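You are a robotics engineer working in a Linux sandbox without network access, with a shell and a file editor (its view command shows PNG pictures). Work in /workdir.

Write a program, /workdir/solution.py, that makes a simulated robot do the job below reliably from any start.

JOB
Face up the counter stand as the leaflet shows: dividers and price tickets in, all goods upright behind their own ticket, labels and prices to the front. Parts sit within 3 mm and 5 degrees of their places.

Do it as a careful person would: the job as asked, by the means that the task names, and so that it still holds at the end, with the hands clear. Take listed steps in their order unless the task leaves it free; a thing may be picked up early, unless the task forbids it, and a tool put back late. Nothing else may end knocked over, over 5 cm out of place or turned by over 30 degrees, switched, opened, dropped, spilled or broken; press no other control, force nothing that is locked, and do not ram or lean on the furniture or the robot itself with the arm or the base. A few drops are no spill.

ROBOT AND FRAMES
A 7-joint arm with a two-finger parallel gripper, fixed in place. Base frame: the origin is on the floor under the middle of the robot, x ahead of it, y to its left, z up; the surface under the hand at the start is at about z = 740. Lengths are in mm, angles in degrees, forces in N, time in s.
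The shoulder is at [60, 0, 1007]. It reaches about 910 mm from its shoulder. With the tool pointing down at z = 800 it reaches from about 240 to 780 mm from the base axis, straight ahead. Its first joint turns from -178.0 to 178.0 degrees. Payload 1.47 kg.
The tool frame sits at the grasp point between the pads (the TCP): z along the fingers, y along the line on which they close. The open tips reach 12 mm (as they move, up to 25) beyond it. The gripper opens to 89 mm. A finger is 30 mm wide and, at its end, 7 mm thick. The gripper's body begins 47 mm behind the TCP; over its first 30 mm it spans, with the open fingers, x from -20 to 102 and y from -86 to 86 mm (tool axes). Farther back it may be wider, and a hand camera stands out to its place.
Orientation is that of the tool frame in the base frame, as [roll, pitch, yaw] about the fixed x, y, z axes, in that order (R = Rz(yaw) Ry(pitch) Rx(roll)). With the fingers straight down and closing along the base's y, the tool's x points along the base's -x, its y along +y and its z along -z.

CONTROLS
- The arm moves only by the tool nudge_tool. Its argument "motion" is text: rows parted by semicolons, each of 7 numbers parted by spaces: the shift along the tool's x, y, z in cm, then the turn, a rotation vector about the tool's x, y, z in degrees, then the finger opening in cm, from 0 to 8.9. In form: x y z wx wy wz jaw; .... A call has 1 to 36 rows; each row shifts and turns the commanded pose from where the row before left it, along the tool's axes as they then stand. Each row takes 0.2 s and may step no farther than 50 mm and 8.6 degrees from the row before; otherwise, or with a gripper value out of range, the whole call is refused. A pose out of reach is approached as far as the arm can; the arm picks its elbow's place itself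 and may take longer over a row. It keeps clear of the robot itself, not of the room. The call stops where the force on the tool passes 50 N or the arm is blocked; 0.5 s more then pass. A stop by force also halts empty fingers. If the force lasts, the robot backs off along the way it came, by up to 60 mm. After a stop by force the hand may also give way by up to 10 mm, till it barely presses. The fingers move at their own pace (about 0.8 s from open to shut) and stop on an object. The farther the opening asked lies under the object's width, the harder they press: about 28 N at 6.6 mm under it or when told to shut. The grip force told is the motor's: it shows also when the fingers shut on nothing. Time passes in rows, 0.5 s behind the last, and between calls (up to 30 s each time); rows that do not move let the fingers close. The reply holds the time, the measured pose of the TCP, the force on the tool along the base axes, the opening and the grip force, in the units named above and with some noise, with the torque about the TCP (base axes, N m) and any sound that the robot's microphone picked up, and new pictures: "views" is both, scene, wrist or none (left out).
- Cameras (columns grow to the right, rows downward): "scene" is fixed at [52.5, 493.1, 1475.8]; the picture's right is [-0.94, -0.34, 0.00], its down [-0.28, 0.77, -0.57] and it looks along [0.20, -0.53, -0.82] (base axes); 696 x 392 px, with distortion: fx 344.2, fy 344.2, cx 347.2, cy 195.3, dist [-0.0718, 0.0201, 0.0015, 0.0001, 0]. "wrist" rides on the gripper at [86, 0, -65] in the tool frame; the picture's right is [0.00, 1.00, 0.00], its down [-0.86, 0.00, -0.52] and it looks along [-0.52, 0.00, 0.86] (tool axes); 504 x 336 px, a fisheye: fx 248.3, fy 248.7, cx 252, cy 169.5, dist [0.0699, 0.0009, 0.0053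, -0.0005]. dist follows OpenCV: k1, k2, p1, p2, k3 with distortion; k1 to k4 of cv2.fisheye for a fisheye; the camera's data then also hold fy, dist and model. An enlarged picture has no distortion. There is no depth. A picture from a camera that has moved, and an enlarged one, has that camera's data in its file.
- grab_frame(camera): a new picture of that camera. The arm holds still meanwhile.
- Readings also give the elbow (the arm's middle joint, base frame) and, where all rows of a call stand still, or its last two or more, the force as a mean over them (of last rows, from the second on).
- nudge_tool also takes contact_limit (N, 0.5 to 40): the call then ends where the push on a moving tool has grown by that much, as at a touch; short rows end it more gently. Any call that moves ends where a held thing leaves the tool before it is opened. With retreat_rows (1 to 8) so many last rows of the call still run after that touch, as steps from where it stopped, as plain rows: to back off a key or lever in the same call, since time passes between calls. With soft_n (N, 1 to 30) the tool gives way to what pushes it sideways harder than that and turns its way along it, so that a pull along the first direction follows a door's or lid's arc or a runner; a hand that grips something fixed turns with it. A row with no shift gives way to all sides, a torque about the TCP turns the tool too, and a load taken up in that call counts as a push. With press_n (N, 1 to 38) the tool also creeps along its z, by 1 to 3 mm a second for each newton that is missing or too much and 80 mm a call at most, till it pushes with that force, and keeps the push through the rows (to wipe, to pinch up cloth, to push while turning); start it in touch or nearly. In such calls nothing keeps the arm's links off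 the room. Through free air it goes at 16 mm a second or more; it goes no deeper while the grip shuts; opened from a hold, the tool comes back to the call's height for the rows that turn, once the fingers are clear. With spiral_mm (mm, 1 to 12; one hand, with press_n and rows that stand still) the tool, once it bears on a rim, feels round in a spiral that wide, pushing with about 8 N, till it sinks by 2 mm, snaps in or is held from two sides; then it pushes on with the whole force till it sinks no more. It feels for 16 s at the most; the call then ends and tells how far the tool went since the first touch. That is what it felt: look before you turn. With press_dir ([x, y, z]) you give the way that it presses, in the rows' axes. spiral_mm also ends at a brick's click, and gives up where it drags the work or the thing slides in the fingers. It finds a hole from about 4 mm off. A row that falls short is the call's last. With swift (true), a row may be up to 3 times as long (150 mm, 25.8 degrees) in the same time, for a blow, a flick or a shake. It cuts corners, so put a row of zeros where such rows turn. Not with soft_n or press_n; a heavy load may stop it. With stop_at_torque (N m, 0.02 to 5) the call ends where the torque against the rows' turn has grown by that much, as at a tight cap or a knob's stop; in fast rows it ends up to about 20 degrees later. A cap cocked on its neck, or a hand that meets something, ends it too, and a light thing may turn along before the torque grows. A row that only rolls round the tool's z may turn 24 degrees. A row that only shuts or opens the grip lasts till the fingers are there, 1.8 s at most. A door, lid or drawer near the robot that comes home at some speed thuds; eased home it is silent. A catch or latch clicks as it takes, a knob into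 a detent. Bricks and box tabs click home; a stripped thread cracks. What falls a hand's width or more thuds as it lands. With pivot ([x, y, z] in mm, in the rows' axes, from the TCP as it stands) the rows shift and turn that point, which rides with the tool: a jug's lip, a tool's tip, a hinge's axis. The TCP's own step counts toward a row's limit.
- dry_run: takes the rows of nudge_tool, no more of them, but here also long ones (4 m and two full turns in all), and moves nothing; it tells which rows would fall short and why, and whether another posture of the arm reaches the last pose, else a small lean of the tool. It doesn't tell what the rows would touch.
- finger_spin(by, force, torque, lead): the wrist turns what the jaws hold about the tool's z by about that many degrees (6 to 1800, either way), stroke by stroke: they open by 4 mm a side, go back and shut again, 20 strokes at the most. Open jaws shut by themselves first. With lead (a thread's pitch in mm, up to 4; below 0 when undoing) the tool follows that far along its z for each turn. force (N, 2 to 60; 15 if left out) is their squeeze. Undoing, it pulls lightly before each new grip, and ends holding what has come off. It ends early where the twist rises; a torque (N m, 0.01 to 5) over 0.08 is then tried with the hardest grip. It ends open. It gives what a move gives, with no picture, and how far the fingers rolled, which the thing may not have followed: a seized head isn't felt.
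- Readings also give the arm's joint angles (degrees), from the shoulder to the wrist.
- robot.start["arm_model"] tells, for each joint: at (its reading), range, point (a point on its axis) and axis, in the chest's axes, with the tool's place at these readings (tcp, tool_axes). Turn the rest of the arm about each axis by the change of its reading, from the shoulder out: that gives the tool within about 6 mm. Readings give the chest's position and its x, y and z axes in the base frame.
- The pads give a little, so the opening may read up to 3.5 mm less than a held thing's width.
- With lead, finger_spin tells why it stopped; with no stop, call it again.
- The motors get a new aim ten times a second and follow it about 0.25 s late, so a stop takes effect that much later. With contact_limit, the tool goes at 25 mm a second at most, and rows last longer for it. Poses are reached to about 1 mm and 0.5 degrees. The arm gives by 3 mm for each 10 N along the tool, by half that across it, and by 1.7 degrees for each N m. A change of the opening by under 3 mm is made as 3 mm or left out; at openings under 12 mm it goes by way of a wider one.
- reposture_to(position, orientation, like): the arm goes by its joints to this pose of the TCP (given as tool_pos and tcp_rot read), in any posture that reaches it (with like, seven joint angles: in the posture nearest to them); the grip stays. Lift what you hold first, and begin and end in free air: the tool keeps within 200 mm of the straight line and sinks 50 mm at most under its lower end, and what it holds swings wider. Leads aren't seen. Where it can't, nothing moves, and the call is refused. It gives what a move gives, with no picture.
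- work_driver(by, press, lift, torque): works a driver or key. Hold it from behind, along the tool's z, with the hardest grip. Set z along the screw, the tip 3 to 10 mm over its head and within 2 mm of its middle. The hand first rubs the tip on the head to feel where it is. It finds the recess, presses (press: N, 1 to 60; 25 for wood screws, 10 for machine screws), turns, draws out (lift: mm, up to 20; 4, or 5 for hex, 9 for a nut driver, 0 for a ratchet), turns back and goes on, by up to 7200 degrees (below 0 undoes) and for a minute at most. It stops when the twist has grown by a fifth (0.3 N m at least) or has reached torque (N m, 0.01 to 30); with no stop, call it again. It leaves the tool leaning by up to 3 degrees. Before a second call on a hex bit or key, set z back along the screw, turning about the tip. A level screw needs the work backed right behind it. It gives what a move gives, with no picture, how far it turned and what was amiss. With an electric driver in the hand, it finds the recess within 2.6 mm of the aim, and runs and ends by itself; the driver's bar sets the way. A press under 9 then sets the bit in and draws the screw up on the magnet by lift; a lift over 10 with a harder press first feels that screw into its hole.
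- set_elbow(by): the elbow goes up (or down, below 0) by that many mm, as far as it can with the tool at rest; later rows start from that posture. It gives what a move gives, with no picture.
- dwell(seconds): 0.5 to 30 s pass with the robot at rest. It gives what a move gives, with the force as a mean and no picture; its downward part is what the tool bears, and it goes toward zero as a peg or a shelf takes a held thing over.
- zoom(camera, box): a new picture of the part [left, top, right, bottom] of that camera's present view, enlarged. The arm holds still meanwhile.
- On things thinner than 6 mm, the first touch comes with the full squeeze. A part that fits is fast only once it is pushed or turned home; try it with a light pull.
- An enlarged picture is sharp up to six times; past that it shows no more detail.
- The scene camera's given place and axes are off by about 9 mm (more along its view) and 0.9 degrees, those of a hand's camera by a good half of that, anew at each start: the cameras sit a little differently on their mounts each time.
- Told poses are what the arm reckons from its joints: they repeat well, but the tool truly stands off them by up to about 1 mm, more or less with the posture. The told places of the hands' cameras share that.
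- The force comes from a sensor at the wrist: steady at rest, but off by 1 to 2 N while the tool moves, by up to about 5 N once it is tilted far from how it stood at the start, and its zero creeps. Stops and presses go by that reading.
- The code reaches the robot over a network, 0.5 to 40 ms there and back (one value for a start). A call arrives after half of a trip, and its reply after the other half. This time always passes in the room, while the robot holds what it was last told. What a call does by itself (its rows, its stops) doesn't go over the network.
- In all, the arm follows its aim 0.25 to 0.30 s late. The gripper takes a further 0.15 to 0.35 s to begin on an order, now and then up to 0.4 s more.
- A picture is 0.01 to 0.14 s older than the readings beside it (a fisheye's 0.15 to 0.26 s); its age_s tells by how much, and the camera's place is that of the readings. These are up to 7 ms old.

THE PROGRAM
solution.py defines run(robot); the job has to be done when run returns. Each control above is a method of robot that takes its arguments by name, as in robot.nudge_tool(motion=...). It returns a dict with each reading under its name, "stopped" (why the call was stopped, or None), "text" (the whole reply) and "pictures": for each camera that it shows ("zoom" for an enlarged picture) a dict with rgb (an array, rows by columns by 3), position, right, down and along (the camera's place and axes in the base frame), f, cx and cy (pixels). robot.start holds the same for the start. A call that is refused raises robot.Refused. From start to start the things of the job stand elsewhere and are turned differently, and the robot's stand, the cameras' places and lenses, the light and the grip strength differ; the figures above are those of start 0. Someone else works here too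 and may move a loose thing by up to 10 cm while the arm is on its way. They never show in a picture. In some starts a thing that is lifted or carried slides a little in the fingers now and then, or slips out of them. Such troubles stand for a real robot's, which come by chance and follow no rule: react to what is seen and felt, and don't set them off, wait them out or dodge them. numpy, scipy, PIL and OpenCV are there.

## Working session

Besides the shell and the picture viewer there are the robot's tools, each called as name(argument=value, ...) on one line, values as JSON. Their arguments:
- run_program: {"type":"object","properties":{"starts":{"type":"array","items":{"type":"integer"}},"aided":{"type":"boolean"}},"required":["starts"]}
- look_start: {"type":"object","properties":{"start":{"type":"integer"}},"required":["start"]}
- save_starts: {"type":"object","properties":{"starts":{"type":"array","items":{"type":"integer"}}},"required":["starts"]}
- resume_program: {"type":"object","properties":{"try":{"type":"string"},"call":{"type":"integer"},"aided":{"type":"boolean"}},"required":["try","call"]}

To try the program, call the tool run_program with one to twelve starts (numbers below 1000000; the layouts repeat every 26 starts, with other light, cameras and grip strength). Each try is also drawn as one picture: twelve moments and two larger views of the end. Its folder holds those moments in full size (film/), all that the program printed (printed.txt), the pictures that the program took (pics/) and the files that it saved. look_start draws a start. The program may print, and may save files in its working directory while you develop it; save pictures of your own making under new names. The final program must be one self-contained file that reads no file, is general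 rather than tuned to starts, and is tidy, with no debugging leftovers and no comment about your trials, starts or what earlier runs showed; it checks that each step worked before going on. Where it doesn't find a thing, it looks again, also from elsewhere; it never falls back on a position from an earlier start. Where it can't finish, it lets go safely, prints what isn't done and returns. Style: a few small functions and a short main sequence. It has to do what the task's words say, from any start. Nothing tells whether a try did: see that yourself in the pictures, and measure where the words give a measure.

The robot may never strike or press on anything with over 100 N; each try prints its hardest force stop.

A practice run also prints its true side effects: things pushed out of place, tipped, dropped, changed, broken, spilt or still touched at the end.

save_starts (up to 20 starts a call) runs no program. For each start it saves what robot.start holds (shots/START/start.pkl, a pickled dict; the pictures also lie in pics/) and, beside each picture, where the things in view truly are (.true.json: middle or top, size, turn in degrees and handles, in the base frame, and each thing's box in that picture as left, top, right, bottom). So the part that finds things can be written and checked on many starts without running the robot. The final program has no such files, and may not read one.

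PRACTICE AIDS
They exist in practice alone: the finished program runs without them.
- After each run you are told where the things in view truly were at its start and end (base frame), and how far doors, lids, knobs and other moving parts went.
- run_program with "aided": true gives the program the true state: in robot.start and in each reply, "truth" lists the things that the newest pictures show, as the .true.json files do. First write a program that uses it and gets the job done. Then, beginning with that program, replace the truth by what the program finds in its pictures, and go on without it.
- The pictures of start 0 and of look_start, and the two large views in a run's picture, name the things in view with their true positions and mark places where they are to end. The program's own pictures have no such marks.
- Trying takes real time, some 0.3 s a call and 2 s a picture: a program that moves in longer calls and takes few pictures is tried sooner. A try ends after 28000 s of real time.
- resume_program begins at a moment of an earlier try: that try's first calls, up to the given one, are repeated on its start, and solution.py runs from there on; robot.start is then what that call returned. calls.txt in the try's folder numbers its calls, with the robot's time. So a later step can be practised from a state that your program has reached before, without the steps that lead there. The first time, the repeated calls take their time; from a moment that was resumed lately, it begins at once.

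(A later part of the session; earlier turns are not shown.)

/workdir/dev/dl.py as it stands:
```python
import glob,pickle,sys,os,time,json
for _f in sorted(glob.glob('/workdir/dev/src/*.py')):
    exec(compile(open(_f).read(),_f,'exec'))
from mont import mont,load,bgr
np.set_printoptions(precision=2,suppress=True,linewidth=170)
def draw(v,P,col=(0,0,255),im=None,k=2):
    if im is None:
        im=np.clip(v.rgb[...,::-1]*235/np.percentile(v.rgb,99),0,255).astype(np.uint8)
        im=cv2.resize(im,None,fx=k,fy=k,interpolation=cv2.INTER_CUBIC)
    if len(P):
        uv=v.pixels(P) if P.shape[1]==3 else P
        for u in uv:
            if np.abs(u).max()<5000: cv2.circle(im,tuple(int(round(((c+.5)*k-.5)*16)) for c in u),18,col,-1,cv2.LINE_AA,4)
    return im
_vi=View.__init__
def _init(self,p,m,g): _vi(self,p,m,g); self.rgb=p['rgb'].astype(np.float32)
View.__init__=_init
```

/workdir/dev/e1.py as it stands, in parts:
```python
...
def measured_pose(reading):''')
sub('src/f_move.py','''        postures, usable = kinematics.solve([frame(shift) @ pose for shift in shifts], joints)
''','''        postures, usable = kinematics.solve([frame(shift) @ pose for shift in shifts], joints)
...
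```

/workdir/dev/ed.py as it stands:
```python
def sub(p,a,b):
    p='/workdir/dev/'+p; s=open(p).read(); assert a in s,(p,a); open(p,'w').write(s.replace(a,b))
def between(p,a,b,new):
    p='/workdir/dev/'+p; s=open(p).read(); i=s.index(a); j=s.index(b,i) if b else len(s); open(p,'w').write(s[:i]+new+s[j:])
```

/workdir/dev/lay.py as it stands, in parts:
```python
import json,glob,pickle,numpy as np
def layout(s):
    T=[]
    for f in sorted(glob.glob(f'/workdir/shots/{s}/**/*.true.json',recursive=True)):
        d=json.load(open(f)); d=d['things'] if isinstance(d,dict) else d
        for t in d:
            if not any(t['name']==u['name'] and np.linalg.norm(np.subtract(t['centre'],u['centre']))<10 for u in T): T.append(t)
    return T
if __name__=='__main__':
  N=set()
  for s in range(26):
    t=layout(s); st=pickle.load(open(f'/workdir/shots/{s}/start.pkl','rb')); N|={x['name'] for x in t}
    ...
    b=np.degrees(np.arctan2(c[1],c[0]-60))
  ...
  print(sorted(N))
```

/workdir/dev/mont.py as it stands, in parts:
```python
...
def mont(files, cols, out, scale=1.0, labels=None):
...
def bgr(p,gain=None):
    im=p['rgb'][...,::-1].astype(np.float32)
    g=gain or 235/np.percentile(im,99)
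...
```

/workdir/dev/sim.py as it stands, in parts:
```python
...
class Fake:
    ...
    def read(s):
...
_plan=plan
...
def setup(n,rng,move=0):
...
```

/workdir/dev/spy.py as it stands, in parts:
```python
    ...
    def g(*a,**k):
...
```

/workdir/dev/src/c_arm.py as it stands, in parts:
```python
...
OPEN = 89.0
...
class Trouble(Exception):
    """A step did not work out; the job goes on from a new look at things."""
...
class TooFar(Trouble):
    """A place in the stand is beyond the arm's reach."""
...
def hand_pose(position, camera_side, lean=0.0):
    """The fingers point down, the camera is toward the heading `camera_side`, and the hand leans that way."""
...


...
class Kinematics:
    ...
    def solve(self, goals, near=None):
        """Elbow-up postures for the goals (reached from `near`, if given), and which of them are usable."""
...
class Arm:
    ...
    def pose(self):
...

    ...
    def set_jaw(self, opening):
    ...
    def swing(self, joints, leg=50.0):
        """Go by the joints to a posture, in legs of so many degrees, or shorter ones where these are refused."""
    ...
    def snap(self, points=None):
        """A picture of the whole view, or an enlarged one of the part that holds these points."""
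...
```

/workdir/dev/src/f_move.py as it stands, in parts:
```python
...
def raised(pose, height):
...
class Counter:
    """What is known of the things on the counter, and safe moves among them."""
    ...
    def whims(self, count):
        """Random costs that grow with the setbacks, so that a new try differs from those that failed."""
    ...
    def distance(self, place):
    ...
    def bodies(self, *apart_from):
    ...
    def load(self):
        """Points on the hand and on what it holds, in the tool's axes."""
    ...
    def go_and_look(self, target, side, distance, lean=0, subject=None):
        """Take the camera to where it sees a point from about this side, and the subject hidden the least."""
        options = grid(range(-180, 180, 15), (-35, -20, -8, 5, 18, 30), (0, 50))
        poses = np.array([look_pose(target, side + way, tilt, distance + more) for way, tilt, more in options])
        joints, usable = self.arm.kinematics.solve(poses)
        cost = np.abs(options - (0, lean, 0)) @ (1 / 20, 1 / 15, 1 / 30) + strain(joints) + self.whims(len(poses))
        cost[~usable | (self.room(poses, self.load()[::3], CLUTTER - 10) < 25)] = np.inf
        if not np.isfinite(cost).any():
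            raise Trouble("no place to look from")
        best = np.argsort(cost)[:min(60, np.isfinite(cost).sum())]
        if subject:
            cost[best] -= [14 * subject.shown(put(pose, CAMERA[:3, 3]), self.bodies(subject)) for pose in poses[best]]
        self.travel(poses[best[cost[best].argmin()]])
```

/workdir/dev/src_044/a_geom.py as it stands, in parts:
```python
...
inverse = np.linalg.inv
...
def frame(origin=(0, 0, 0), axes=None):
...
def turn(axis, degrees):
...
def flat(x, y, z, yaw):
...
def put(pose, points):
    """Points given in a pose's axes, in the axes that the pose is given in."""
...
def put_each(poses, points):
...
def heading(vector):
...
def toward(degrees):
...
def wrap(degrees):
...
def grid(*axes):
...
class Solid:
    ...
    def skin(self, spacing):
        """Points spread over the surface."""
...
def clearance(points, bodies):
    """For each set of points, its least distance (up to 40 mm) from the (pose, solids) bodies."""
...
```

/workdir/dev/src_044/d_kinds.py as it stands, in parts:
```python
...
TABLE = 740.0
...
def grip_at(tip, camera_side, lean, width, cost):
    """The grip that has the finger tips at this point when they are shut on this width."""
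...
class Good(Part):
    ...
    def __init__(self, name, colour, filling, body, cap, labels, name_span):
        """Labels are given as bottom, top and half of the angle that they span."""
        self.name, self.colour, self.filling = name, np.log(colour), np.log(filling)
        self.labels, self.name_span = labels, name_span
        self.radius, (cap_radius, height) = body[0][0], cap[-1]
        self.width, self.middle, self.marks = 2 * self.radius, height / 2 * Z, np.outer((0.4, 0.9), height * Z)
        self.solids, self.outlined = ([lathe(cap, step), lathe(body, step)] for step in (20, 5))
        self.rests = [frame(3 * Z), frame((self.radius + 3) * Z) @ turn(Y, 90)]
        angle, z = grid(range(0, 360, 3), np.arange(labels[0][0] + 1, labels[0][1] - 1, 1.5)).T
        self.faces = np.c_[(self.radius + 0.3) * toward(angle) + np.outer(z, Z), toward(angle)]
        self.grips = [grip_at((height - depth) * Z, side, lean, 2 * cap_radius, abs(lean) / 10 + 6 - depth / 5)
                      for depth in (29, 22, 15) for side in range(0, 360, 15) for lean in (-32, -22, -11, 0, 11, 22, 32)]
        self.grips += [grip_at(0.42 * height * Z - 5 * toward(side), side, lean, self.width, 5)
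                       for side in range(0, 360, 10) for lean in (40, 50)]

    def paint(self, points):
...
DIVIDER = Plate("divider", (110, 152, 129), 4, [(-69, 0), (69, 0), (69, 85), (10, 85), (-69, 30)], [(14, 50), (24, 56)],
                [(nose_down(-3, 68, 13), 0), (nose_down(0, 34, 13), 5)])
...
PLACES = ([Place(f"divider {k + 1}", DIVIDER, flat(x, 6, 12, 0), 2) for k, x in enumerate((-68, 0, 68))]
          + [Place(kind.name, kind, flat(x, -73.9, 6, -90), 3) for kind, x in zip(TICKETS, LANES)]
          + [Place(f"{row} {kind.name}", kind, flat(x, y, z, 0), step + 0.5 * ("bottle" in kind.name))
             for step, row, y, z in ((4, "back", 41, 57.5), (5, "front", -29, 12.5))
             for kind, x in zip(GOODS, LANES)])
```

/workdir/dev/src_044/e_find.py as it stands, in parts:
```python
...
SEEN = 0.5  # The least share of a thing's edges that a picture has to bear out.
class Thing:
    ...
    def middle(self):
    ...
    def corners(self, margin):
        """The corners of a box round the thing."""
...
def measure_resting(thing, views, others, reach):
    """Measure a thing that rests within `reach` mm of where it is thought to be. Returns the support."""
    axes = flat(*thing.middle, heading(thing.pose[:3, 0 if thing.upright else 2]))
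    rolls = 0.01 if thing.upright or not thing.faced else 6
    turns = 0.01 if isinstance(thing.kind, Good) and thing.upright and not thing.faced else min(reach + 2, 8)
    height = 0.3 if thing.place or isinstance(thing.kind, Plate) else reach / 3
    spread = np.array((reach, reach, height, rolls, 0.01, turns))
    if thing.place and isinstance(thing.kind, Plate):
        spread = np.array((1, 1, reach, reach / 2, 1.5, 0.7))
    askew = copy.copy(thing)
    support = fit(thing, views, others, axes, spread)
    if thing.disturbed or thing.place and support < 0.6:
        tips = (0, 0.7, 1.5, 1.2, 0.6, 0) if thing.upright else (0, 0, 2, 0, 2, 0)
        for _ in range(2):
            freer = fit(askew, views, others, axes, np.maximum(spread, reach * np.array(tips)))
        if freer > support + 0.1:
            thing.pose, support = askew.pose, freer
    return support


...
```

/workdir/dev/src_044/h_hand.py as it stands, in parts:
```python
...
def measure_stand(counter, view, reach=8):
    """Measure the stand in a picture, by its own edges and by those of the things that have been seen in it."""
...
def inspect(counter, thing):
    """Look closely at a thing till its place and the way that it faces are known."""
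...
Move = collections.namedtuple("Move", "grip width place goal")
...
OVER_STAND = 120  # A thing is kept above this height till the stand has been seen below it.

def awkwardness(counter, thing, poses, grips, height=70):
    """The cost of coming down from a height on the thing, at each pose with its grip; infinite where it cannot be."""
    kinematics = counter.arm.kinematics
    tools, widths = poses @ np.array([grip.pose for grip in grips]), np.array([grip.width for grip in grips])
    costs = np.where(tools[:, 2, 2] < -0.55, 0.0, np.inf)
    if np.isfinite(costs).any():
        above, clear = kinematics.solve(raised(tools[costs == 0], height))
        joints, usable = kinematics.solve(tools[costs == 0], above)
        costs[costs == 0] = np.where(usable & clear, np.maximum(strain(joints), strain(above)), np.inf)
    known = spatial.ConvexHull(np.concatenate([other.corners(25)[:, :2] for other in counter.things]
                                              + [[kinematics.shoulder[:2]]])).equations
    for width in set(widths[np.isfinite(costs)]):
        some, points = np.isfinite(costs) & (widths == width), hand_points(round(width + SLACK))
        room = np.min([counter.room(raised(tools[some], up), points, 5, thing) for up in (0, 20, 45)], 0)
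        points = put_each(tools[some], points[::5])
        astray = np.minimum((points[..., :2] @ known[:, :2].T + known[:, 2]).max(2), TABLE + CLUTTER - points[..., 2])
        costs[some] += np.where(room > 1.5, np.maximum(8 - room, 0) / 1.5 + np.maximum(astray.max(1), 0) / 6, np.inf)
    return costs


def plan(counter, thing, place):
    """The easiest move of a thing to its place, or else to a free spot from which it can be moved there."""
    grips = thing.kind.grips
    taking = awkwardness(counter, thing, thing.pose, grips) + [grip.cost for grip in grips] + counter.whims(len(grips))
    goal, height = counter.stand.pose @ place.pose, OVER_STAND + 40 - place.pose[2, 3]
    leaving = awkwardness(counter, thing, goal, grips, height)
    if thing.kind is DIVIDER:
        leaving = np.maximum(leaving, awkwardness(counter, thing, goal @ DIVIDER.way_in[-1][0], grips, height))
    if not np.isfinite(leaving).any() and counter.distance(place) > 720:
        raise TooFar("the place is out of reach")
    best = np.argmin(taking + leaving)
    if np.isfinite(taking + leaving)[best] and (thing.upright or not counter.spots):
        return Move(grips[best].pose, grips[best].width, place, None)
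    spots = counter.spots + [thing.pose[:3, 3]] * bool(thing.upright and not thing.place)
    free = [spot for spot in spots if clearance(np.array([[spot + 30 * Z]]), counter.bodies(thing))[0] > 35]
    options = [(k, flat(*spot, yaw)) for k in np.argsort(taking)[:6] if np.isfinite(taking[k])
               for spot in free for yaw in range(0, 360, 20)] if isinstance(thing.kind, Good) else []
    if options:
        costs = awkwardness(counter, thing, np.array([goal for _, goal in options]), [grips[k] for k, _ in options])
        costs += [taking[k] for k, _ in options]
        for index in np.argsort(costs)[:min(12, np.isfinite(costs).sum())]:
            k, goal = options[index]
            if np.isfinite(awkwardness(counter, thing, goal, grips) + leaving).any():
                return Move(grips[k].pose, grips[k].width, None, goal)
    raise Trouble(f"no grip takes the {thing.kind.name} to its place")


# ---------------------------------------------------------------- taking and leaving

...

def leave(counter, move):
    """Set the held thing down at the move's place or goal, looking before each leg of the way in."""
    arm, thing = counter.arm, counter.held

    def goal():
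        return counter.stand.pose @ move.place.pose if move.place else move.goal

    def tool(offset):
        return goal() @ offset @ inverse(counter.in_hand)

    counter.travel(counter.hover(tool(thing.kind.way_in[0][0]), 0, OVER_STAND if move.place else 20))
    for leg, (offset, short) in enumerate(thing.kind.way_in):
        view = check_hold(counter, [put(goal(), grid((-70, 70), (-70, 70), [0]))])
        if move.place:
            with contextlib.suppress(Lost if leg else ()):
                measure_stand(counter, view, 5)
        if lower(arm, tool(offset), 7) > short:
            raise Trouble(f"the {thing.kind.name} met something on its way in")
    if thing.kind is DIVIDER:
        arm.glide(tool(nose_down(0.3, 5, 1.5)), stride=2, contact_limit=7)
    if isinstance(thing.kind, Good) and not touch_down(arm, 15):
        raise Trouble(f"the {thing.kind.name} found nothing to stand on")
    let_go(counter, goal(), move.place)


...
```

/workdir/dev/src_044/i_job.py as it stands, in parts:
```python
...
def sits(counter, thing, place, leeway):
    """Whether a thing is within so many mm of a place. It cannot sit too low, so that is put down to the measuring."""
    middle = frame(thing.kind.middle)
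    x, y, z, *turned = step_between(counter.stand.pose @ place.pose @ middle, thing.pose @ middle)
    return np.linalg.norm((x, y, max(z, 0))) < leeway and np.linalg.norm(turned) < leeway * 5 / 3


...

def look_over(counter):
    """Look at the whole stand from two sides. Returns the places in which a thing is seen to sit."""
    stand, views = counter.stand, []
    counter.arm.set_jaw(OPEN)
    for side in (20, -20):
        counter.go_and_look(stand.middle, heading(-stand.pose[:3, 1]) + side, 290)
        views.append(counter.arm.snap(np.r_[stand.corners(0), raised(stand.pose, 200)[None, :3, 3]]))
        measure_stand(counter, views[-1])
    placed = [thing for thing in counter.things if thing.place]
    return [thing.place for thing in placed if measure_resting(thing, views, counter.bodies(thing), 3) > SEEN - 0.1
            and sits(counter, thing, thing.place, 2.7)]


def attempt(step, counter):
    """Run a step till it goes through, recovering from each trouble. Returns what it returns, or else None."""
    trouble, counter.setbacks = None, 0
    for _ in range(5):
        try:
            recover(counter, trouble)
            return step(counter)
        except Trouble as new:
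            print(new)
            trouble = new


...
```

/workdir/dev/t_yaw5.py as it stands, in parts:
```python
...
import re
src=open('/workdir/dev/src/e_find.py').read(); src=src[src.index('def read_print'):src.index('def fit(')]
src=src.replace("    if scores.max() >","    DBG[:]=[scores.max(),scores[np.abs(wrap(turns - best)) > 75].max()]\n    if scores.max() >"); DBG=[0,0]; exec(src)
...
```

```bash
cd /workdir/runs; f(){ sed -E 's/ +/ /g' | cut -c1-140; }; grep -B7 -A8 -m1 "vinegar ticket met" 048_start216/log.txt | f; echo; grep -B4 -A1 -m2 "sugar ticket met" 048_start216/log.txt 045_start2/log.txt -h| f; echo; grep -B4 -A4 -m1 "sugar ticket is not" 048_start202/log.txt | f
```

```text
 370 #226 p50 held 0.83 gap 2.9 slid [ 0.3 0.2 0.3 0.1 -0.1 0.4] err [-0.6 -0.5 -0.4] yaw 0.1 tilt 0.3/0
 378 #231 p51 held 0.88 gap 2.9 slid [ 0.3 0. 0.1 -0. -0.1 0.4] err [-0.8 -0.8 0.2] yaw -0.8 tilt 0.3/0
 378 #231 p51 stand 0.70 err [-0.1 1.7 0.9] yaw 0.4 tilt 0.0/0
 386 #233 p51 lower 0.0 off [-0.3 -0.4 0.5] [-0.2 0.1 -0.4] F [-0.7 0.1 -0.1] 
 386 #234 p52 held 0.93 gap 2.9 slid [ 0.2 -0.1 -0.1 0.3 -0.1 0.3] err [-0.4 -0.6 0.4] yaw -0.2 tilt 0.2/0
 386 #234 p52 stand 0.70 err [-0.7 1.7 0.9] yaw 0.7 tilt 0.0/0
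 387 #235 p52 lower 9.3 off [ 0.4 -0. -9.3] [ 0.1 0.1 -0.1] F [-1.3 -0.3 0.8] stopped in row 6: the force on the tool changed by as much a
 387 #235 p52 !! leave the vinegar ticket met something on its way in 
 393 #239 p53 held 0.83 gap 2.9 slid [ 0.2 0.2 4. 0. -0.3 0.4] err [-1. -0.5 0.4] yaw -0.3 tilt 0.5/0
 393 #239 p53 stand 0.69 err [-0.2 2. 0.9] yaw 0.4 tilt 0.0/0
 401 #241 p53 lower 0.0 off [ 0.7 -0.3 -0.5] [-0.3 0. 0.2] F [-0.9 -0.4 0.3] 
 401 #242 p54 held 0.95 gap 2.9 slid [ 0.2 0.1 4.3 -0.1 -0.2 0.4] err [-0.9 0.1 -0.1] yaw 0.2 tilt 0.4/0
 401 #242 p54 stand 0.58 err [-0.9 1.2 0.9] yaw 0.2 tilt 0.0/0
 405 #244 p54 lower 0.0 off [-0.2 -0.3 -0.3] [-0. 0.2 -0. ] F [-0.4 -1.1 0.1] 
 414 #251 p55 stand 0.86 err [-0.8 2.4 0.9] yaw 0.4 tilt 0.0/0
 414 #252 p56 measure vinegar ticket True 1.00 err [-1.6 -1.4 0.1] yaw 0.4 tilt 0.2/0

 460 #282 p62 lower 0.0 off [ 0.2 -0.1 -0.8] [-0.1 -0.1 0.1] F [-0.5 0.1 0.4] 
 460 #283 p63 held 0.87 gap 2.9 slid [ 0.2 -0.4 0.2 -0.9 0.7 0.6] err [-0.1 -0.4 0.3] yaw -0.7 tilt 0.1/1
 460 #283 p63 stand 0.77 err [-0.8 1.3 0.9] yaw 0.6 tilt 0.0/0
 461 #284 p63 lower 8.8 off [ 0.2 0.4 -8.8] [-0.2 0.3 -0.2] F [-1.1 0. 0.5] stopped in row 6: the force on the tool changed by as much a
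 461 #284 p63 !! leave the sugar ticket met something on its way in 
 468 #288 p64 held 0.84 gap 2.9 slid [ 0.2 -0.1 0.3 -1.2 0.5 0.7] err [-1.1 -0. 0.4] yaw -0.3 tilt 0.5/1
--
 436 #263 p55 lower 0.0 off [0.2 0.1 0.3] [ 0.1 0.2 -0. ] F [ 0.3 0.3 -0.1] 
 436 #264 p56 held 0.86 gap 2.8 slid [ 1.4 0.1 2.6 -0.2 0.6 -0. ] err [ 0.1 -0.7 -1.6] yaw -0.4 tilt 0.5/0
 436 #264 p56 stand 0.77 err [ 0.1 -0.1 -1. ] yaw -0.2 tilt 0.0/0
 437 #265 p56 lower 8.6 off [-1.4 -0.2 -8.5] [-0.1 -0. 0.2] F [-0.1 0.1 0.1] stopped in row 4: the force on the tool changed by as much a
 437 #265 p56 !! leave the sugar ticket met something on its way in 
 443 #269 p57 held 0.91 gap 2.8 slid [ 1.2 0.1 2.2 -0.1 0.6 -0. ] err [ 0.2 -1. -1.3] yaw -0.4 tilt 0.3/1
--
 451 #271 p57 lower 0.0 off [ 0.3 -0.3 0.1] [ 0. 0.5 -0.3] F [ 0.4 0.3 -0.4] 
 451 #272 p58 held 0.66 gap 2.8 slid [ 1.1 0.2 2.8 -0.5 0.7 0.1] err [ 0.2 -0.7 -1. ] yaw 0.1 tilt 0.7/0
 451 #272 p58 stand 0.85 err [ 0.3 0.1 -1. ] yaw -0.1 tilt 0.0/0
 455 #274 p58 lower 7.5 off [-1.3 0.4 -7.4] [ 0.2 -0. 0.2] F [-0.9 0. -0.6] stopped in row 4: the force on the tool changed by as much a
 455 #274 p58 !! leave the sugar ticket met something on its way in 
 461 #278 p59 held 0.91 gap 2.8 slid [ 1. 0.1 2.2 -0.1 0.6 -0. ] err [ 0.5 -0.7 -0.7] yaw -0.3 tilt 0.5/1

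 435 #270 p56 measure sugar ticket True 0.78 err [ 0.5 0.1 -0. ] yaw 179.4 tilt 0.0/0
 439 #275 p57 measure sugar ticket True 0.97 0.72 err [0.5 0.1 0. ] yaw 179.4 tilt 0.0/0
 444 #280 p58 measure sugar ticket True 0.87 0.60 err [0.3 0.1 0.1] yaw 179.5 tilt 0.0/0
 448 #285 p59 measure sugar ticket True 1.00 0.84 err [0.3 0.2 0.1] yaw 179.5 tilt 0.0/0
 448 #285 p59 !! inspect the sugar ticket is not where it was 1.00 0.84
 474 #301 p63 measure sugar ticket True 0.81 1.00 1.00 err [-0.2 0.5 0.2] yaw -0.2 tilt 1.8/0
 474 #301 p63 measure sugar ticket True 0.90 0.90 0.92 faced err [-0.2 0.5 0.2] yaw -0.2 tilt 1.8/0
 474 #301 p63 SEARCHED sugar ticket [(array([305., -63., 764.]), np.True_)]
 476 #304 p64 measure sugar ticket True 1.00 1.00 1.00 err [0. 0.5 0.2] yaw -0.2 tilt 1.8/0
```

```bash
cd /workdir/dev; export OMP_NUM_THREADS=1; python vw.py 48 202 56 57 58 59 63 64; cat t_rp.py | head -30
```

```text
from t_yaw import *
ims=[]
for run,start,i in eval(sys.argv[1]):
    L=load(run,start); c,name,(th,view,reach),kw=restore(L,i,0); others=c.bodies(th); measure_resting(th,[view],others,reach)
    t=truth_of(th,L[i]['truth']); th.pose=flat(*th.pose[:3,3],t['yaw']); thing=th
    points, turns = faces_in_sight(thing, view, others), np.array(thing.kind.turns)
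    columns = np.unique(points[:, :2].round(1), axis=0, return_inverse=True)[1].ravel()
    def contrasts(colours):
        light = colours.mean(1)
        light -= (np.bincount(columns, light) / np.bincount(columns))[columns]
        values = np.r_[light, 0.75 * chroma(colours - colours.mean(0)).ravel()]
        return values / np.sqrt(values @ values + 0.05 ** 2 * len(light))
    blurred = cv2.GaussianBlur(view.log, (0, 0), 0.7 * view.px_per_mm(thing.middle))
    seen = contrasts(sample(blurred, view.pixels(put(thing.pose, points))))
    scores = np.array([seen @ contrasts(thing.kind.paint(put(turn(Z, -angle), points))) for angle in turns])
    print(len(points),scores.max().round(2),turns[scores.argmax()],(scores[::3]*100).round().astype(int))
    ims+=[draw(view,put(th.pose,points)[::7],k=1.4),cv2.resize(unwrap(th,view),(720,360))]
mont(ims,2,'a.png',1,list(range(len(ims))))
```

View /workdir/dev/a.png

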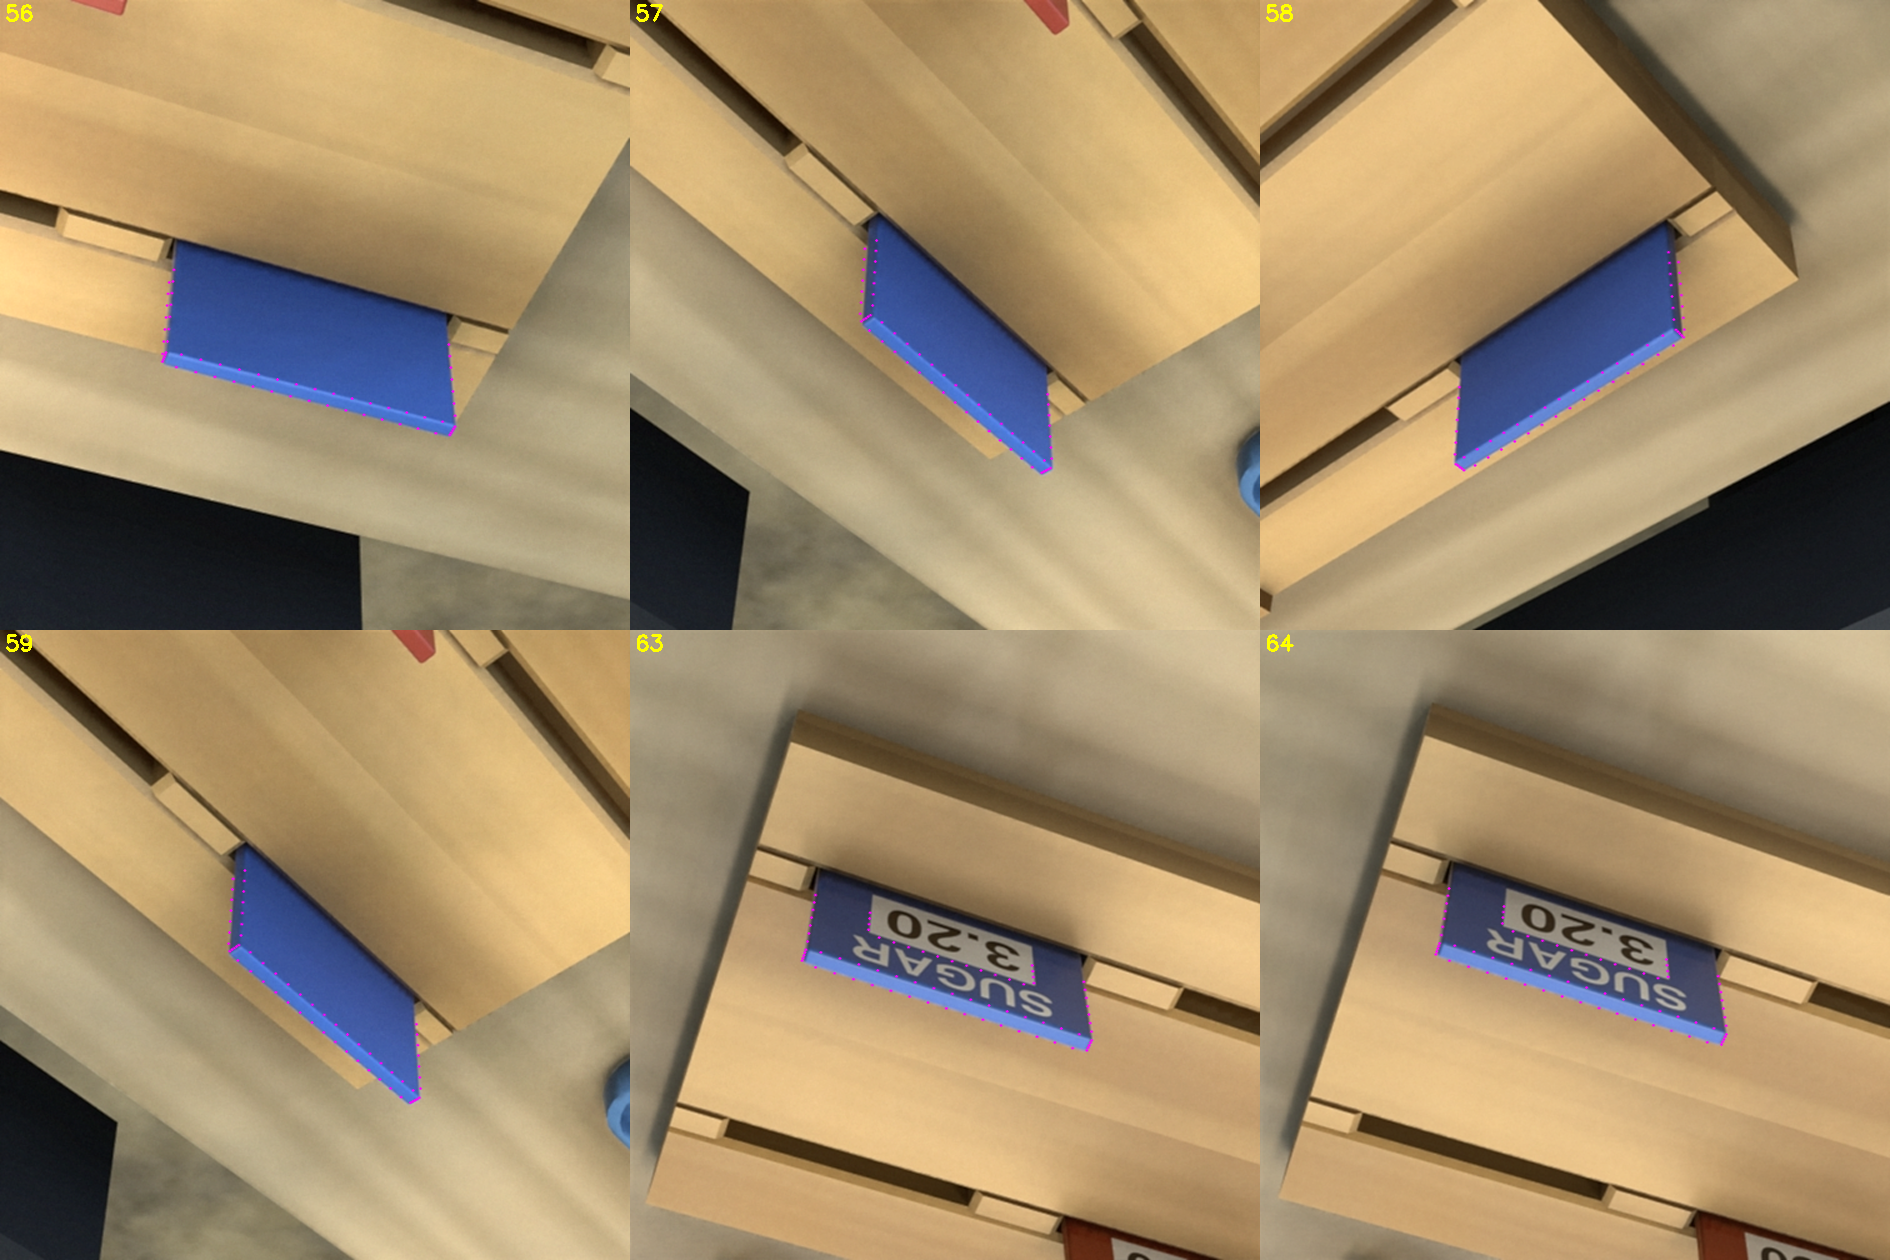

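```bash
cd /workdir/dev; cat > e2.py <<'E'
from ed import *
sub('src/e_find.py','''not thing.faced else min(reach + 2, 8)''','''not thing.faced else 8''')
sub('src/i_job.py','''np.linalg.norm(turned) < leeway * 5 / 3''','''np.linalg.norm(turned) < 1.55 * leeway''')
between('src/i_job.py','''def look_over(counter):''','''def attempt(''','''def look_over(counter):
    """Look at the whole stand from two sides, and closely at what seems amiss. Returns the places that are filled."""
    stand, views = counter.stand, []
    counter.arm.set_jaw(OPEN)
    for side in (20, -20):
        counter.go_and_look(stand.middle, heading(-stand.pose[:3, 1]) + side, 290)
        views.append(counter.arm.snap(np.r_[stand.corners(0), raised(stand.pose, 200)[None, :3, 3]]))
        measure_stand(counter, views[-1])
    placed = [thing for thing in counter.things if thing.place]
    for thing, seen in zip(placed, map(copy.copy, placed)):
        support = measure_resting(seen, views, counter.bodies(thing), 3)
        if support < SEEN - 0.1 or not sits(counter, seen, thing.place, 2.7):
            inspect(counter, thing)
    return [thing.place for thing in placed if sits(counter, thing, thing.place, 2.6)]


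''')
sub('src/f_move.py','''        cost[~usable |''','''        cost[np.abs(options[:, 0]) > 75] += 6
        cost[~usable |''')
sub('src/h_hand.py','''    """Set the held thing down at the move's place or goal, looking before each leg of the way in."""
    arm, thing = counter.arm, counter.held
''','''    """Set the held thing down at the move's place or goal, looking before each leg of the way in.

    A plate that keeps missing its slot is aimed a little to either side."""
    arm, thing = counter.arm, counter.held
    aside = frame(isinstance(thing.kind, Plate) * (0, 0, 0.9, -0.9)[misses % 4] * X)
''')
sub('src/h_hand.py','''def leave(counter, move):''','''def leave(counter, move, misses):''')
sub('src/h_hand.py','''        return goal() @ offset @ inverse(counter.in_hand)''','''        return goal() @ aside @ offset @ inverse(counter.in_hand)''')
sub('src/i_job.py','''            leave(counter, move)''','''            leave(counter, move, misses)''')
E
python e2.py; grep -n "misses" src/i_job.py; cat t_find.py | head -40; cat mont.py
```

```text
109:    trouble, move, misses, counter.setbacks, leeway = None, None, 0, 0, 2.1
114:            if counter.held and (move is None or misses > 3):
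123:                move, misses = plan(counter, thing, place), 0
125:            leave(counter, move, misses)
128:            trouble, misses = new, misses + 1
from dl import *
import m4
KINDS=[(STAND,1)]+[(k,2) for k in GOODS[::-1]]+[(DIVIDER,3)]+[(k,1) for k in TICKETS]
SETS=[(13,s) for s in (14,2,4,21,7,20)]+[(14,s) for s in (26,27,29,31,32,35,36,37)]
def truths(L):
    T=[]
    for p in L:
        for t in p['truth'] or []:
            if not any(t['name']==u['name'] and np.linalg.norm(np.subtract(t['centre'],u['centre']))<10 for u in T): T.append(t)
    return T
def match(kind,T):
    w=kind.name.split(); return [t for t in T if all(x in t['name'] for x in w)]
def centre(th):
    P=np.concatenate([s.hull.points for s in th.kind.solids]); return put(th.pose,(P.min(0)+P.max(0))/2)
def true_thing(kind,t):
    P=np.concatenate([s.hull.points for s in kind.solids]); c=(P.min(0)+P.max(0))/2
    R=turn(Z,t['yaw']-90*('ticket' in kind.name))
    if t['tilt']>45: R=turn(Z,t['yaw'])@turn(X,90)
    return Thing(kind,frame(t['centre'])@R@frame(-c))
def data(r,s):
    L=load(r,s); f=f'/tmp/mount_{r}_{s}.npy'
    if 'mount' in L[0]: M=L[0]['mount']
    elif os.path.exists(f): M=np.load(f)
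    else: M=m4.calib(L)[0]; np.save(f,M)
    W=lambda *tags,M=M:[View(p,M,89) for p in L if p['tag'] in tags]
    return W,truths(L),white_of(W('survey'))
def report(kind,n,V,T,white,known):
    t0=time.time()
    alike = [thing.body for thing in known if unit(chroma(thing.kind.colour)) @ unit(chroma(kind.colour)) > 0.93]
    maps=[(v,colour_map(v,kind,white,alike)) for v in V]
    G=list(itertools.islice(guesses(kind,kind.rests[:1] if 'jar' in kind.name else kind.rests,maps),5+3*n)); t1=time.time(); s=''; best={}
    for sc,g in G:
        th=Thing(kind,g); sup=measure_resting(th,V,[k.body for k in known],8,read=False); tt=match(kind,T)
        d=[np.linalg.norm(centre(th)-t['centre']) for t in tt]; j=int(np.argmin(d))
        s+=f' {sc*100:.0f}/{sup*100:.0f}'+('' if th.upright else 'L')+(f'[{j}:{d[j]:.0f}]' if d[j]<20 else '')
        if d[j]<20 and sc*sup**2>best.get(j,(0,))[0]: best[j]=(sc*sup**2,th)
    known+=[b[1] for b in best.values()]
    print(f'{kind.name[:12]:12s} {t1-t0:.0f}+{time.time()-t1:.0f}s',s)
if __name__=='__main__':
  for r,s in SETS:
import cv2, numpy as np, sys
def mont(files, cols, out, scale=1.0, labels=None):
    ims=[cv2.imread(f) if isinstance(f,str) else f for f in files]
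    h=max(i.shape[0] for i in ims); w=max(i.shape[1] for i in ims)
    rows=(len(ims)+cols-1)//cols
    M=np.zeros((rows*h,cols*w,3),np.uint8)
    for k,i in enumerate(ims):
        i=i.copy()
        if labels: cv2.putText(i,str(labels[k]),(5,20),0,0.7,(0,255,255),2)
        M[k//cols*h:k//cols*h+i.shape[0],k%cols*w:k%cols*w+i.shape[1]]=i
    if scale!=1: M=cv2.resize(M,None,fx=scale,fy=scale,interpolation=cv2.INTER_AREA if scale<1 else cv2.INTER_CUBIC)
    cv2.imwrite(out,M)
import pickle
def load(run): 
    import glob
    return pickle.load(open(glob.glob(f'/workdir/runs/{run:03d}_*/log.pkl')[0],'rb'))
def bgr(p,gain=None):
    im=p['rgb'][...,::-1].astype(np.float32)
    g=gain or 235/np.percentile(im,99)
    return np.clip(im*g,0,255).astype(np.uint8)
def load(run):
    import glob
    L=pickle.load(open(glob.glob(f'/workdir/runs/{run:03d}_*/log.pkl')[0],'rb'))
    for p in L:
        if 'jpg' in p: p['rgb']=cv2.imdecode(p.pop('jpg'),1)
    return L
def load(run,start='*'):
    import glob
    L=pickle.load(open(sorted(glob.glob(f'/workdir/runs/{run:03d}_start{start}/log.pkl'))[0],'rb'))
    for p in L:
        if 'jpg' in p: p['rgb']=cv2.imdecode(p.pop('jpg'),1)
    return L
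```

```bash
cd /workdir/dev; export OMP_NUM_THREADS=1; cat > t_v.py <<'E'
from dl import *
ims=[];lab=[];cache={}
for s,i in eval(sys.argv[2]):
    if s not in cache: cache[s]=load(int(sys.argv[1]),s)
    ims.append(bgr(cache[s][i])); lab.append(f'{s}/{i}')
mont(ims,int(sys.argv[3]),'a.png',float(sys.argv[4]),lab)
E
python t_v.py 44 "[(12,35),(7,52),(12,43),(7,45),(4,62),(7,37),(12,18),(7,18),(1,32),(1,64),(1,87),(12,87),(12,104),(4,76),(7,66)]" 5 0.72
```

```text
(no output)
```

View /workdir/dev/a.png

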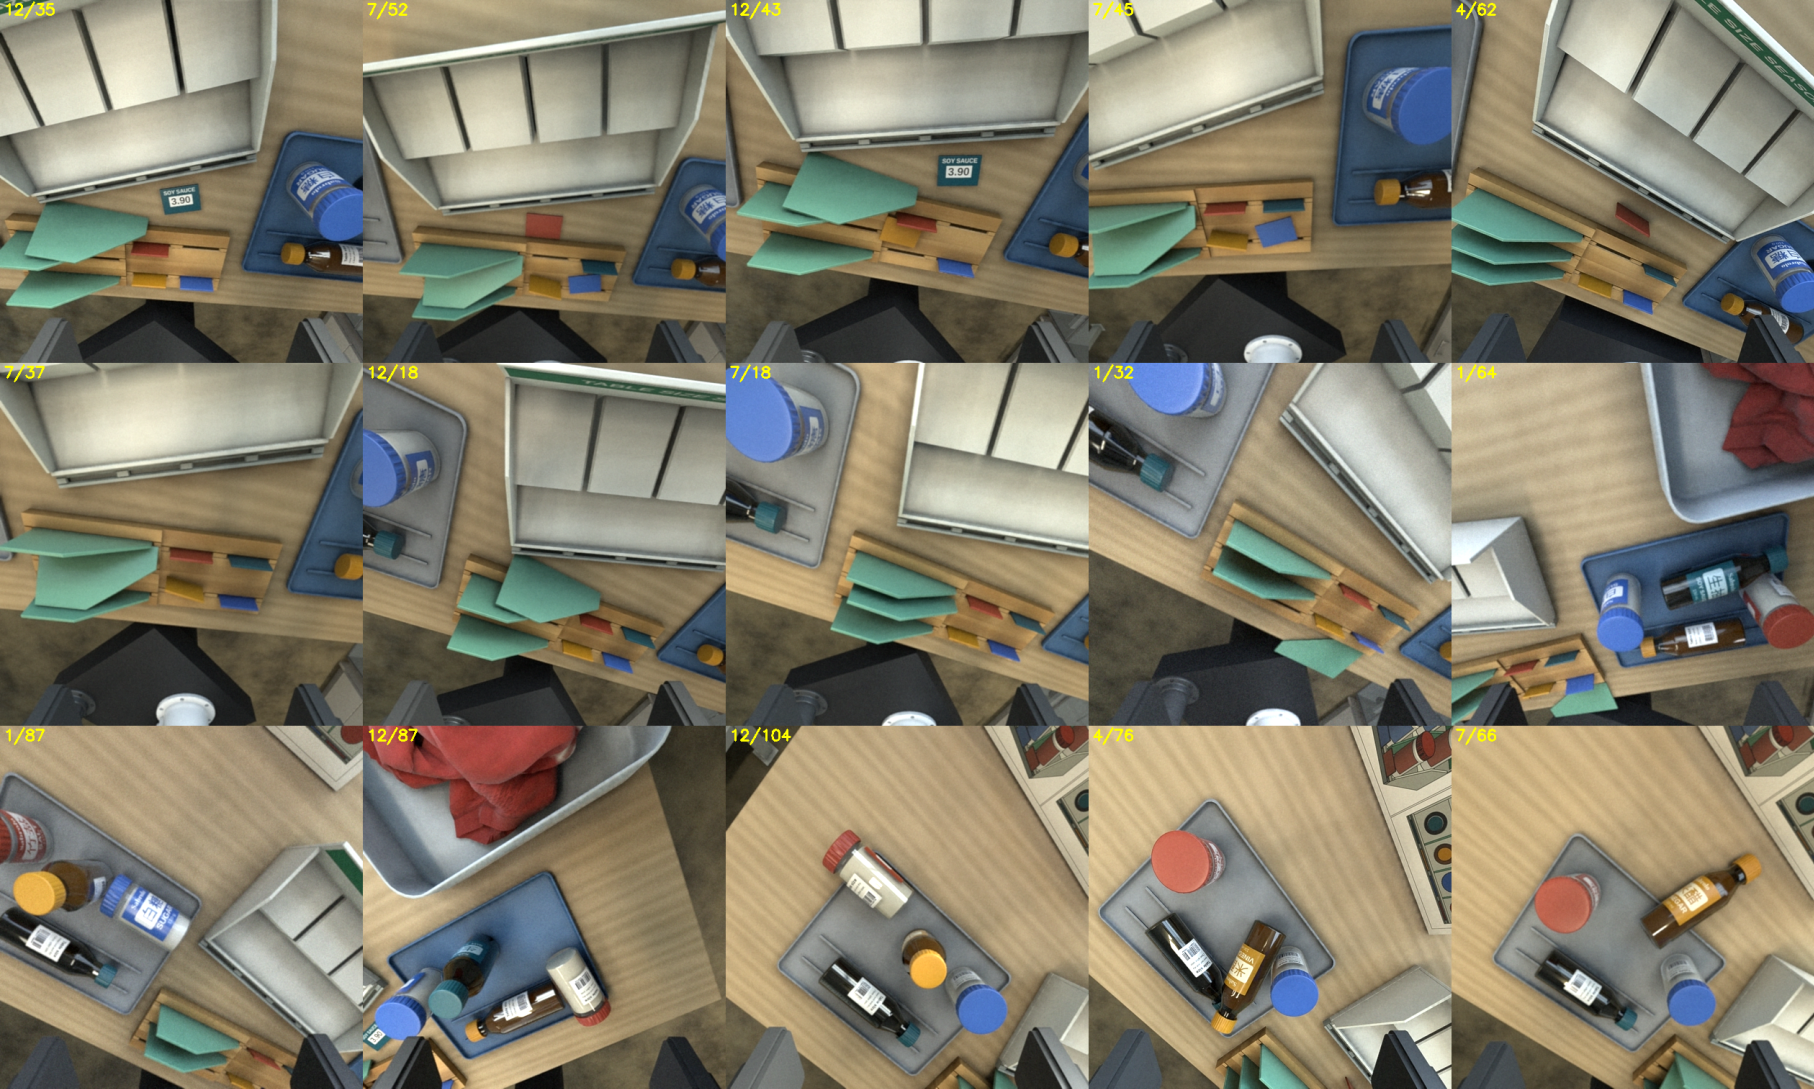

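```bash
cd /workdir/dev; export OMP_NUM_THREADS=1 OPENBLAS_NUM_THREADS=1; cat > t_lie.py <<'E'
# how often a lying good has a plan, by its direction
from sim import *
rng=np.random.default_rng(0); res=collections.Counter()
for n in eval(sys.argv[1]):
    r,c=setup(n,rng); c.arm.swing(r.k.solve(hand_pose((400,100,1070),20,-47))[0][0])
    goods=[t for t in c.things if isinstance(t.kind,Good) and t.upright]; out=''
    for t in [t for t in c.things if isinstance(t.kind,Plate)]:
        pl=next(p for p in PLACES if p.kind is t.kind and not any(u.place is p for u in c.things)); t.place=pl; t.pose=c.stand.pose@pl.pose
    for th in goods:
        was=th.pose; c.spots=[was[:3,3]]; place=next(p for p in PLACES if p.kind is th.kind)
        for k in range(3):
            for _ in range(100):
                th.pose=flat(*(was[:2,3]+rng.normal(0,45,2)),TABLE,rng.uniform(0,360))@th.kind.rests[1]@frame(-th.kind.middle)@turn(Z,rng.uniform(0,360))
                if clearance(put(th.pose,np.concatenate([s.skin(10) for s in th.kind.solids]))[None],c.bodies(th))[0]>0: break
            s=''
            try:
                for step in range(4):
                    m=_plan(c,th,place); s+='P' if m.place else 'u' if m.goal[2,2]>.8 else 'l'
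                    if m.place: break
                    th.pose=m.goal
            except Trouble as t: s+='X'
            out+=s+' '; res[s]+=1
        th.pose=was
    print(n,out,flush=True)
print(res)
E
time python t_lie.py "[0,3,9,10]"
```

```text
Traceback (most recent call last):
  File "/workdir/dev/t_lie.py", line 18, in <module>
    m=_plan(c,th,place); s+='P' if m.place else 'u' if m.goal[2,2]>.8 else 'l'
      ^^^^^
NameError: name '_plan' is not defined. Did you mean: 'plan'?

real	0m0.909s
user	0m0.633s
sys	0m0.093s
```

```bash
cd /workdir/dev; export OMP_NUM_THREADS=1 OPENBLAS_NUM_THREADS=1; sed -i 's/^from sim import \*/from sim import *\nfrom sim import _plan/' t_lie.py; time python t_lie.py "[0,3,9,10]"
```

```text
0 X uP X uP X uP X uP uP X uP X X X X X X X 
3 X X X uP uP uP uP X uP X X X X X X X X X 
9 X X X X X X X uP X X X uP X X X X X X 
10 X X X uP uP uP X uP uP X X uP X X X X X X 
Counter({'X': 53, 'uP': 19})
real	3m7.543s
user	3m1.182s
sys	0m4.492s
```

```bash
cd /workdir/dev; export OMP_NUM_THREADS=1 OPENBLAS_NUM_THREADS=1; cat > e3.py <<'E'
from ed import *
sub('src/d_kinds.py','''        self.grips += [grip_at(0.42 * height * Z - 5 * toward(side), side, lean, self.width, 5)
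                       for side in range(0, 360, 10) for lean in (40, 50)]
''','''        self.grips += [grip_at(0.42 * height * Z - 5 * np.sign(lean) * toward(side), side, lean, self.width, 5)
                       for side in range(0, 360, 10) for lean in (40, 50, 70, 90, 110, -70, -90, -110)]
''')
between('src/h_hand.py','''def plan(counter''','''# ---------------------------------------------------------------- taking''','''def free_spots(counter, thing):
    """Where goods have stood, and where this one is, unless other things are there."""
    spots = counter.spots + [thing.pose[:3, 3]] * bool(thing.upright and not thing.place)
    return [spot for spot in spots if clearance(np.array([[spot + 30 * Z]]), counter.bodies(thing))[0] > 35]


def handier_poses(counter, thing):
    """Poses in which a lying good can be laid down, with the same side up, and then be stood up with ease."""
    lying = thing.kind.rests[1] @ frame(-thing.kind.middle) @ turn(Z, 180 - heading(thing.pose[2]))
    poses = np.array([flat(*spot[:2] + shift, TABLE + 3, yaw) @ lying for yaw in range(0, 360, 20)
                      for spot in free_spots(counter, thing) + [thing.middle] for shift in grid(*[(-25, 0, 25)] * 2)])
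    skin = np.concatenate([solid.skin(12) for solid in thing.kind.solids])
    poses = poses[clearance(put_each(poses, skin), counter.bodies(thing)) > 12]
    grip = min(filter(points_down, thing.kind.grips), key=lambda grip: (lying @ grip.pose)[2, 2])
    costs = awkwardness(counter, thing, poses, [grip] * len(poses))
    return poses[np.argsort(costs)[:min(40, (costs < 6).sum())]]


def stopovers(counter, thing, taking, goals):
    """The easiest moves of a thing to these poses, given the cost of taking it with each grip."""
    grips = thing.kind.grips
    fitting = [k for k in np.argsort(taking)[:np.isfinite(taking).sum()] for goal in goals[:1]
               if points_down(grips[k], goal)]
    options = list(itertools.product(fitting[:6], goals))
    if options:
        costs = awkwardness(counter, thing, np.array([goal for _, goal in options]), [grips[k] for k, _ in options])
        costs += [taking[k] for k, _ in options]
        for k, goal in (options[index] for index in np.argsort(costs)[:min(12, np.isfinite(costs).sum())]):
            yield Move(grips[k].pose, grips[k].width, None, goal)


def plan(counter, thing, place):
    """The easiest move of a thing to its place, or else to a free spot from which it can be moved on."""
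    grips = thing.kind.grips
    taking = awkwardness(counter, thing, thing.pose, grips) + [grip.cost for grip in grips] + counter.whims(len(grips))
    goal, height = counter.stand.pose @ place.pose, OVER_STAND + 40 - place.pose[2, 3]
    leaving = awkwardness(counter, thing, goal, grips, height)
    if thing.kind is DIVIDER:
        leaving = np.maximum(leaving, awkwardness(counter, thing, goal @ DIVIDER.way_in[-1][0], grips, height))
    if not np.isfinite(leaving).any() and counter.distance(place) > 720:
        raise TooFar("the place is out of reach")
    best = np.argmin(taking + leaving)
    if np.isfinite(taking + leaving)[best] and (thing.upright or not counter.spots):
        return Move(grips[best].pose, grips[best].width, place, None)
    if isinstance(thing.kind, Good):
        standing = [flat(*spot, yaw) for spot in free_spots(counter, thing) for yaw in range(0, 360, 20)]
        for move in stopovers(counter, thing, taking, standing):
            if np.isfinite(awkwardness(counter, thing, move.goal, grips) + leaving).any():
                return move
        for move in stopovers(counter, thing, taking, [] if thing.upright else handier_poses(counter, thing)):
            return move
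    raise Trouble(f"no grip takes the {thing.kind.name} to its place")


''')
sub('src/h_hand.py','''def awkwardness(counter''','''def points_down(grip, pose=frame()):
    """Whether a grip on a thing at this pose comes from above."""
    return (pose @ grip.pose)[2, 2] < -0.55


def awkwardness(counter''')
sub('src/h_hand.py','''        return goal() @ aside @ offset @ inverse(counter.in_hand)''','''        level = flat(*goal()[:3, 3], heading(goal()[:3, 0]))
        return level @ aside @ offset @ inverse(level) @ goal() @ inverse(counter.in_hand)''')
E
python e3.py; time python t_lie.py "[0,9]" & python t_lie.py "[3,10]"; wait
```

```text
3 X uP luP luP luP X luP luP luP X uP luP X luP X X X X 
0 X uP X uP X uP luP uP uP luP uP luP X X luP X luP X 
9 llll uP X uP luP luP uP luP uP X luP X X X X X X X 
Counter({'X': 16, 'uP': 10, 'luP': 9, 'llll': 1})
10 uP X X uP luP uP luP luP luP luP luP luP X X X X luP luP 
Counter({'luP': 17, 'X': 14, 'uP': 5})
real	2m30.130s
user	2m25.210s
sys	0m2.384s
```

```bash
cd /workdir/dev; export OMP_NUM_THREADS=1 OPENBLAS_NUM_THREADS=1; python - <<'E'
s=open('t_lie.py').read()
s=s.replace("except Trouble as t: s+='X'","""except Trouble as t:
                tk=awkwardness(c,th,th.pose,th.kind.grips); H=handier_poses(c,th); gap=clearance(put(th.pose,np.concatenate([s.skin(10) for s in th.kind.solids]))[None],c.bodies(th))[0]
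                s+='X'; print('   ',th.kind.name,'r',round(np.hypot(*(th.middle[:2]-(60,0)))),'dir',round(wrap(heading(th.pose[:3,2])-heading(th.middle-(60,0,0)))),'gap',round(gap),'takes',np.isfinite(tk).sum(),'handy',len(H))""")
open('t_lie.py','w').write(s)
E
time python t_lie.py "[0]" > o1.txt & python t_lie.py "[3,9]"; wait; cat o1.txt
```

```text
    salt jar r 746 dir -80 gap 18 takes 4 handy 6
    salt jar r 509 dir -135 gap 7 takes 0 handy 2
    sugar jar r 484 dir 35 gap 9 takes 0 handy 22
    vinegar bottle r 677 dir 59 gap 2 takes 2 handy 0
    vinegar bottle r 701 dir 33 gap 2 takes 0 handy 0
    soy sauce bottle r 491 dir -136 gap 6 takes 0 handy 0
    soy sauce bottle r 431 dir 103 gap 3 takes 0 handy 0
    soy sauce bottle r 540 dir 3 gap 16 takes 0 handy 4
3 X uP luP luP luP X luP luP luP X uP luP X luP X X X X 
    salt jar r 799 dir -14 gap 17 takes 6 handy 10
    salt jar r 778 dir 151 gap 14 takes 0 handy 0
    salt jar r 770 dir 37 gap 40 takes 6 handy 18
    vinegar bottle r 796 dir -141 gap 12 takes 0 handy 0
    vinegar bottle r 766 dir -14 gap 24 takes 0 handy 0
    vinegar bottle r 748 dir -34 gap 2 takes 0 handy 0
    soy sauce bottle r 751 dir 146 gap 2 takes 0 handy 1
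    soy sauce bottle r 718 dir 166 gap 19 takes 0 handy 1
    soy sauce bottle r 720 dir -143 gap 32 takes 0 handy 0
9 llll X X uP X uP luP luP luP luP luP luP X X X X X X 
Counter({'X': 17, 'luP': 14, 'uP': 4, 'llll': 1})
    salt jar r 676 dir -37 gap 27 takes 0 handy 0
    salt jar r 651 dir 54 gap 0 takes 1 handy 3
    salt jar r 490 dir -142 gap 18 takes 4 handy 0
    vinegar bottle r 610 dir -101 gap 5 takes 2 handy 0
    vinegar bottle r 625 dir -78 gap 16 takes 2 handy 0
    soy sauce bottle r 506 dir -9 gap 17 takes 2 handy 9
    soy sauce bottle r 461 dir -162 gap 1 takes 0 handy 0
0 X uP X uP X uP luP uP uP luP uP luP X X luP X luP X 
Counter({'X': 7, 'uP': 6, 'luP': 5})
real	1m57.850s
user	1m53.718s
sys	0m2.266s
```

```bash
cd /workdir/dev; export OMP_NUM_THREADS=1 OPENBLAS_NUM_THREADS=1; python - <<'E'
s=open('t_lie.py').read()
s=s.replace("was=th.pose; c.spots=[was[:3,3]]; place","was=th.pose; c.spots=[g.pose[:3,3] for g in goods]; c.things=[t for t in ALL if not isinstance(t.kind,Good) or t is th or not t.upright]; place")
s=s.replace("    for th in goods:","    ALL=list(c.things)\n    for th in goods:")
open('t_lie2.py','w').write(s)
E
time python t_lie2.py "[0,10]" > o1.txt & python t_lie2.py "[3,9]"; wait; cat o1.txt
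```

```text
3 luP uP luP uP uP luP uP uP uP uP uP uP luP luP uP uP uP uP 
    salt jar r 860 dir -91 gap 40 takes 0 handy 40
    salt jar r 838 dir -122 gap 40 takes 0 handy 40
    salt jar r 742 dir 77 gap 3 takes 0 handy 40
9 X X X uP uP luP luP uP luP uP uP uP uP uP luP luP uP uP 
Counter({'uP': 23, 'luP': 10, 'X': 3})
0 luP uP uP uP uP uP uP uP uP uP uP luP uP uP luP uP uP uP 
10 luP uP luP uP uP uP luP uP luP uP uP uP uP uP uP uP uP uP 
Counter({'uP': 29, 'luP': 7})
real	3m38.619s
user	3m30.616s
sys	0m3.840s
```

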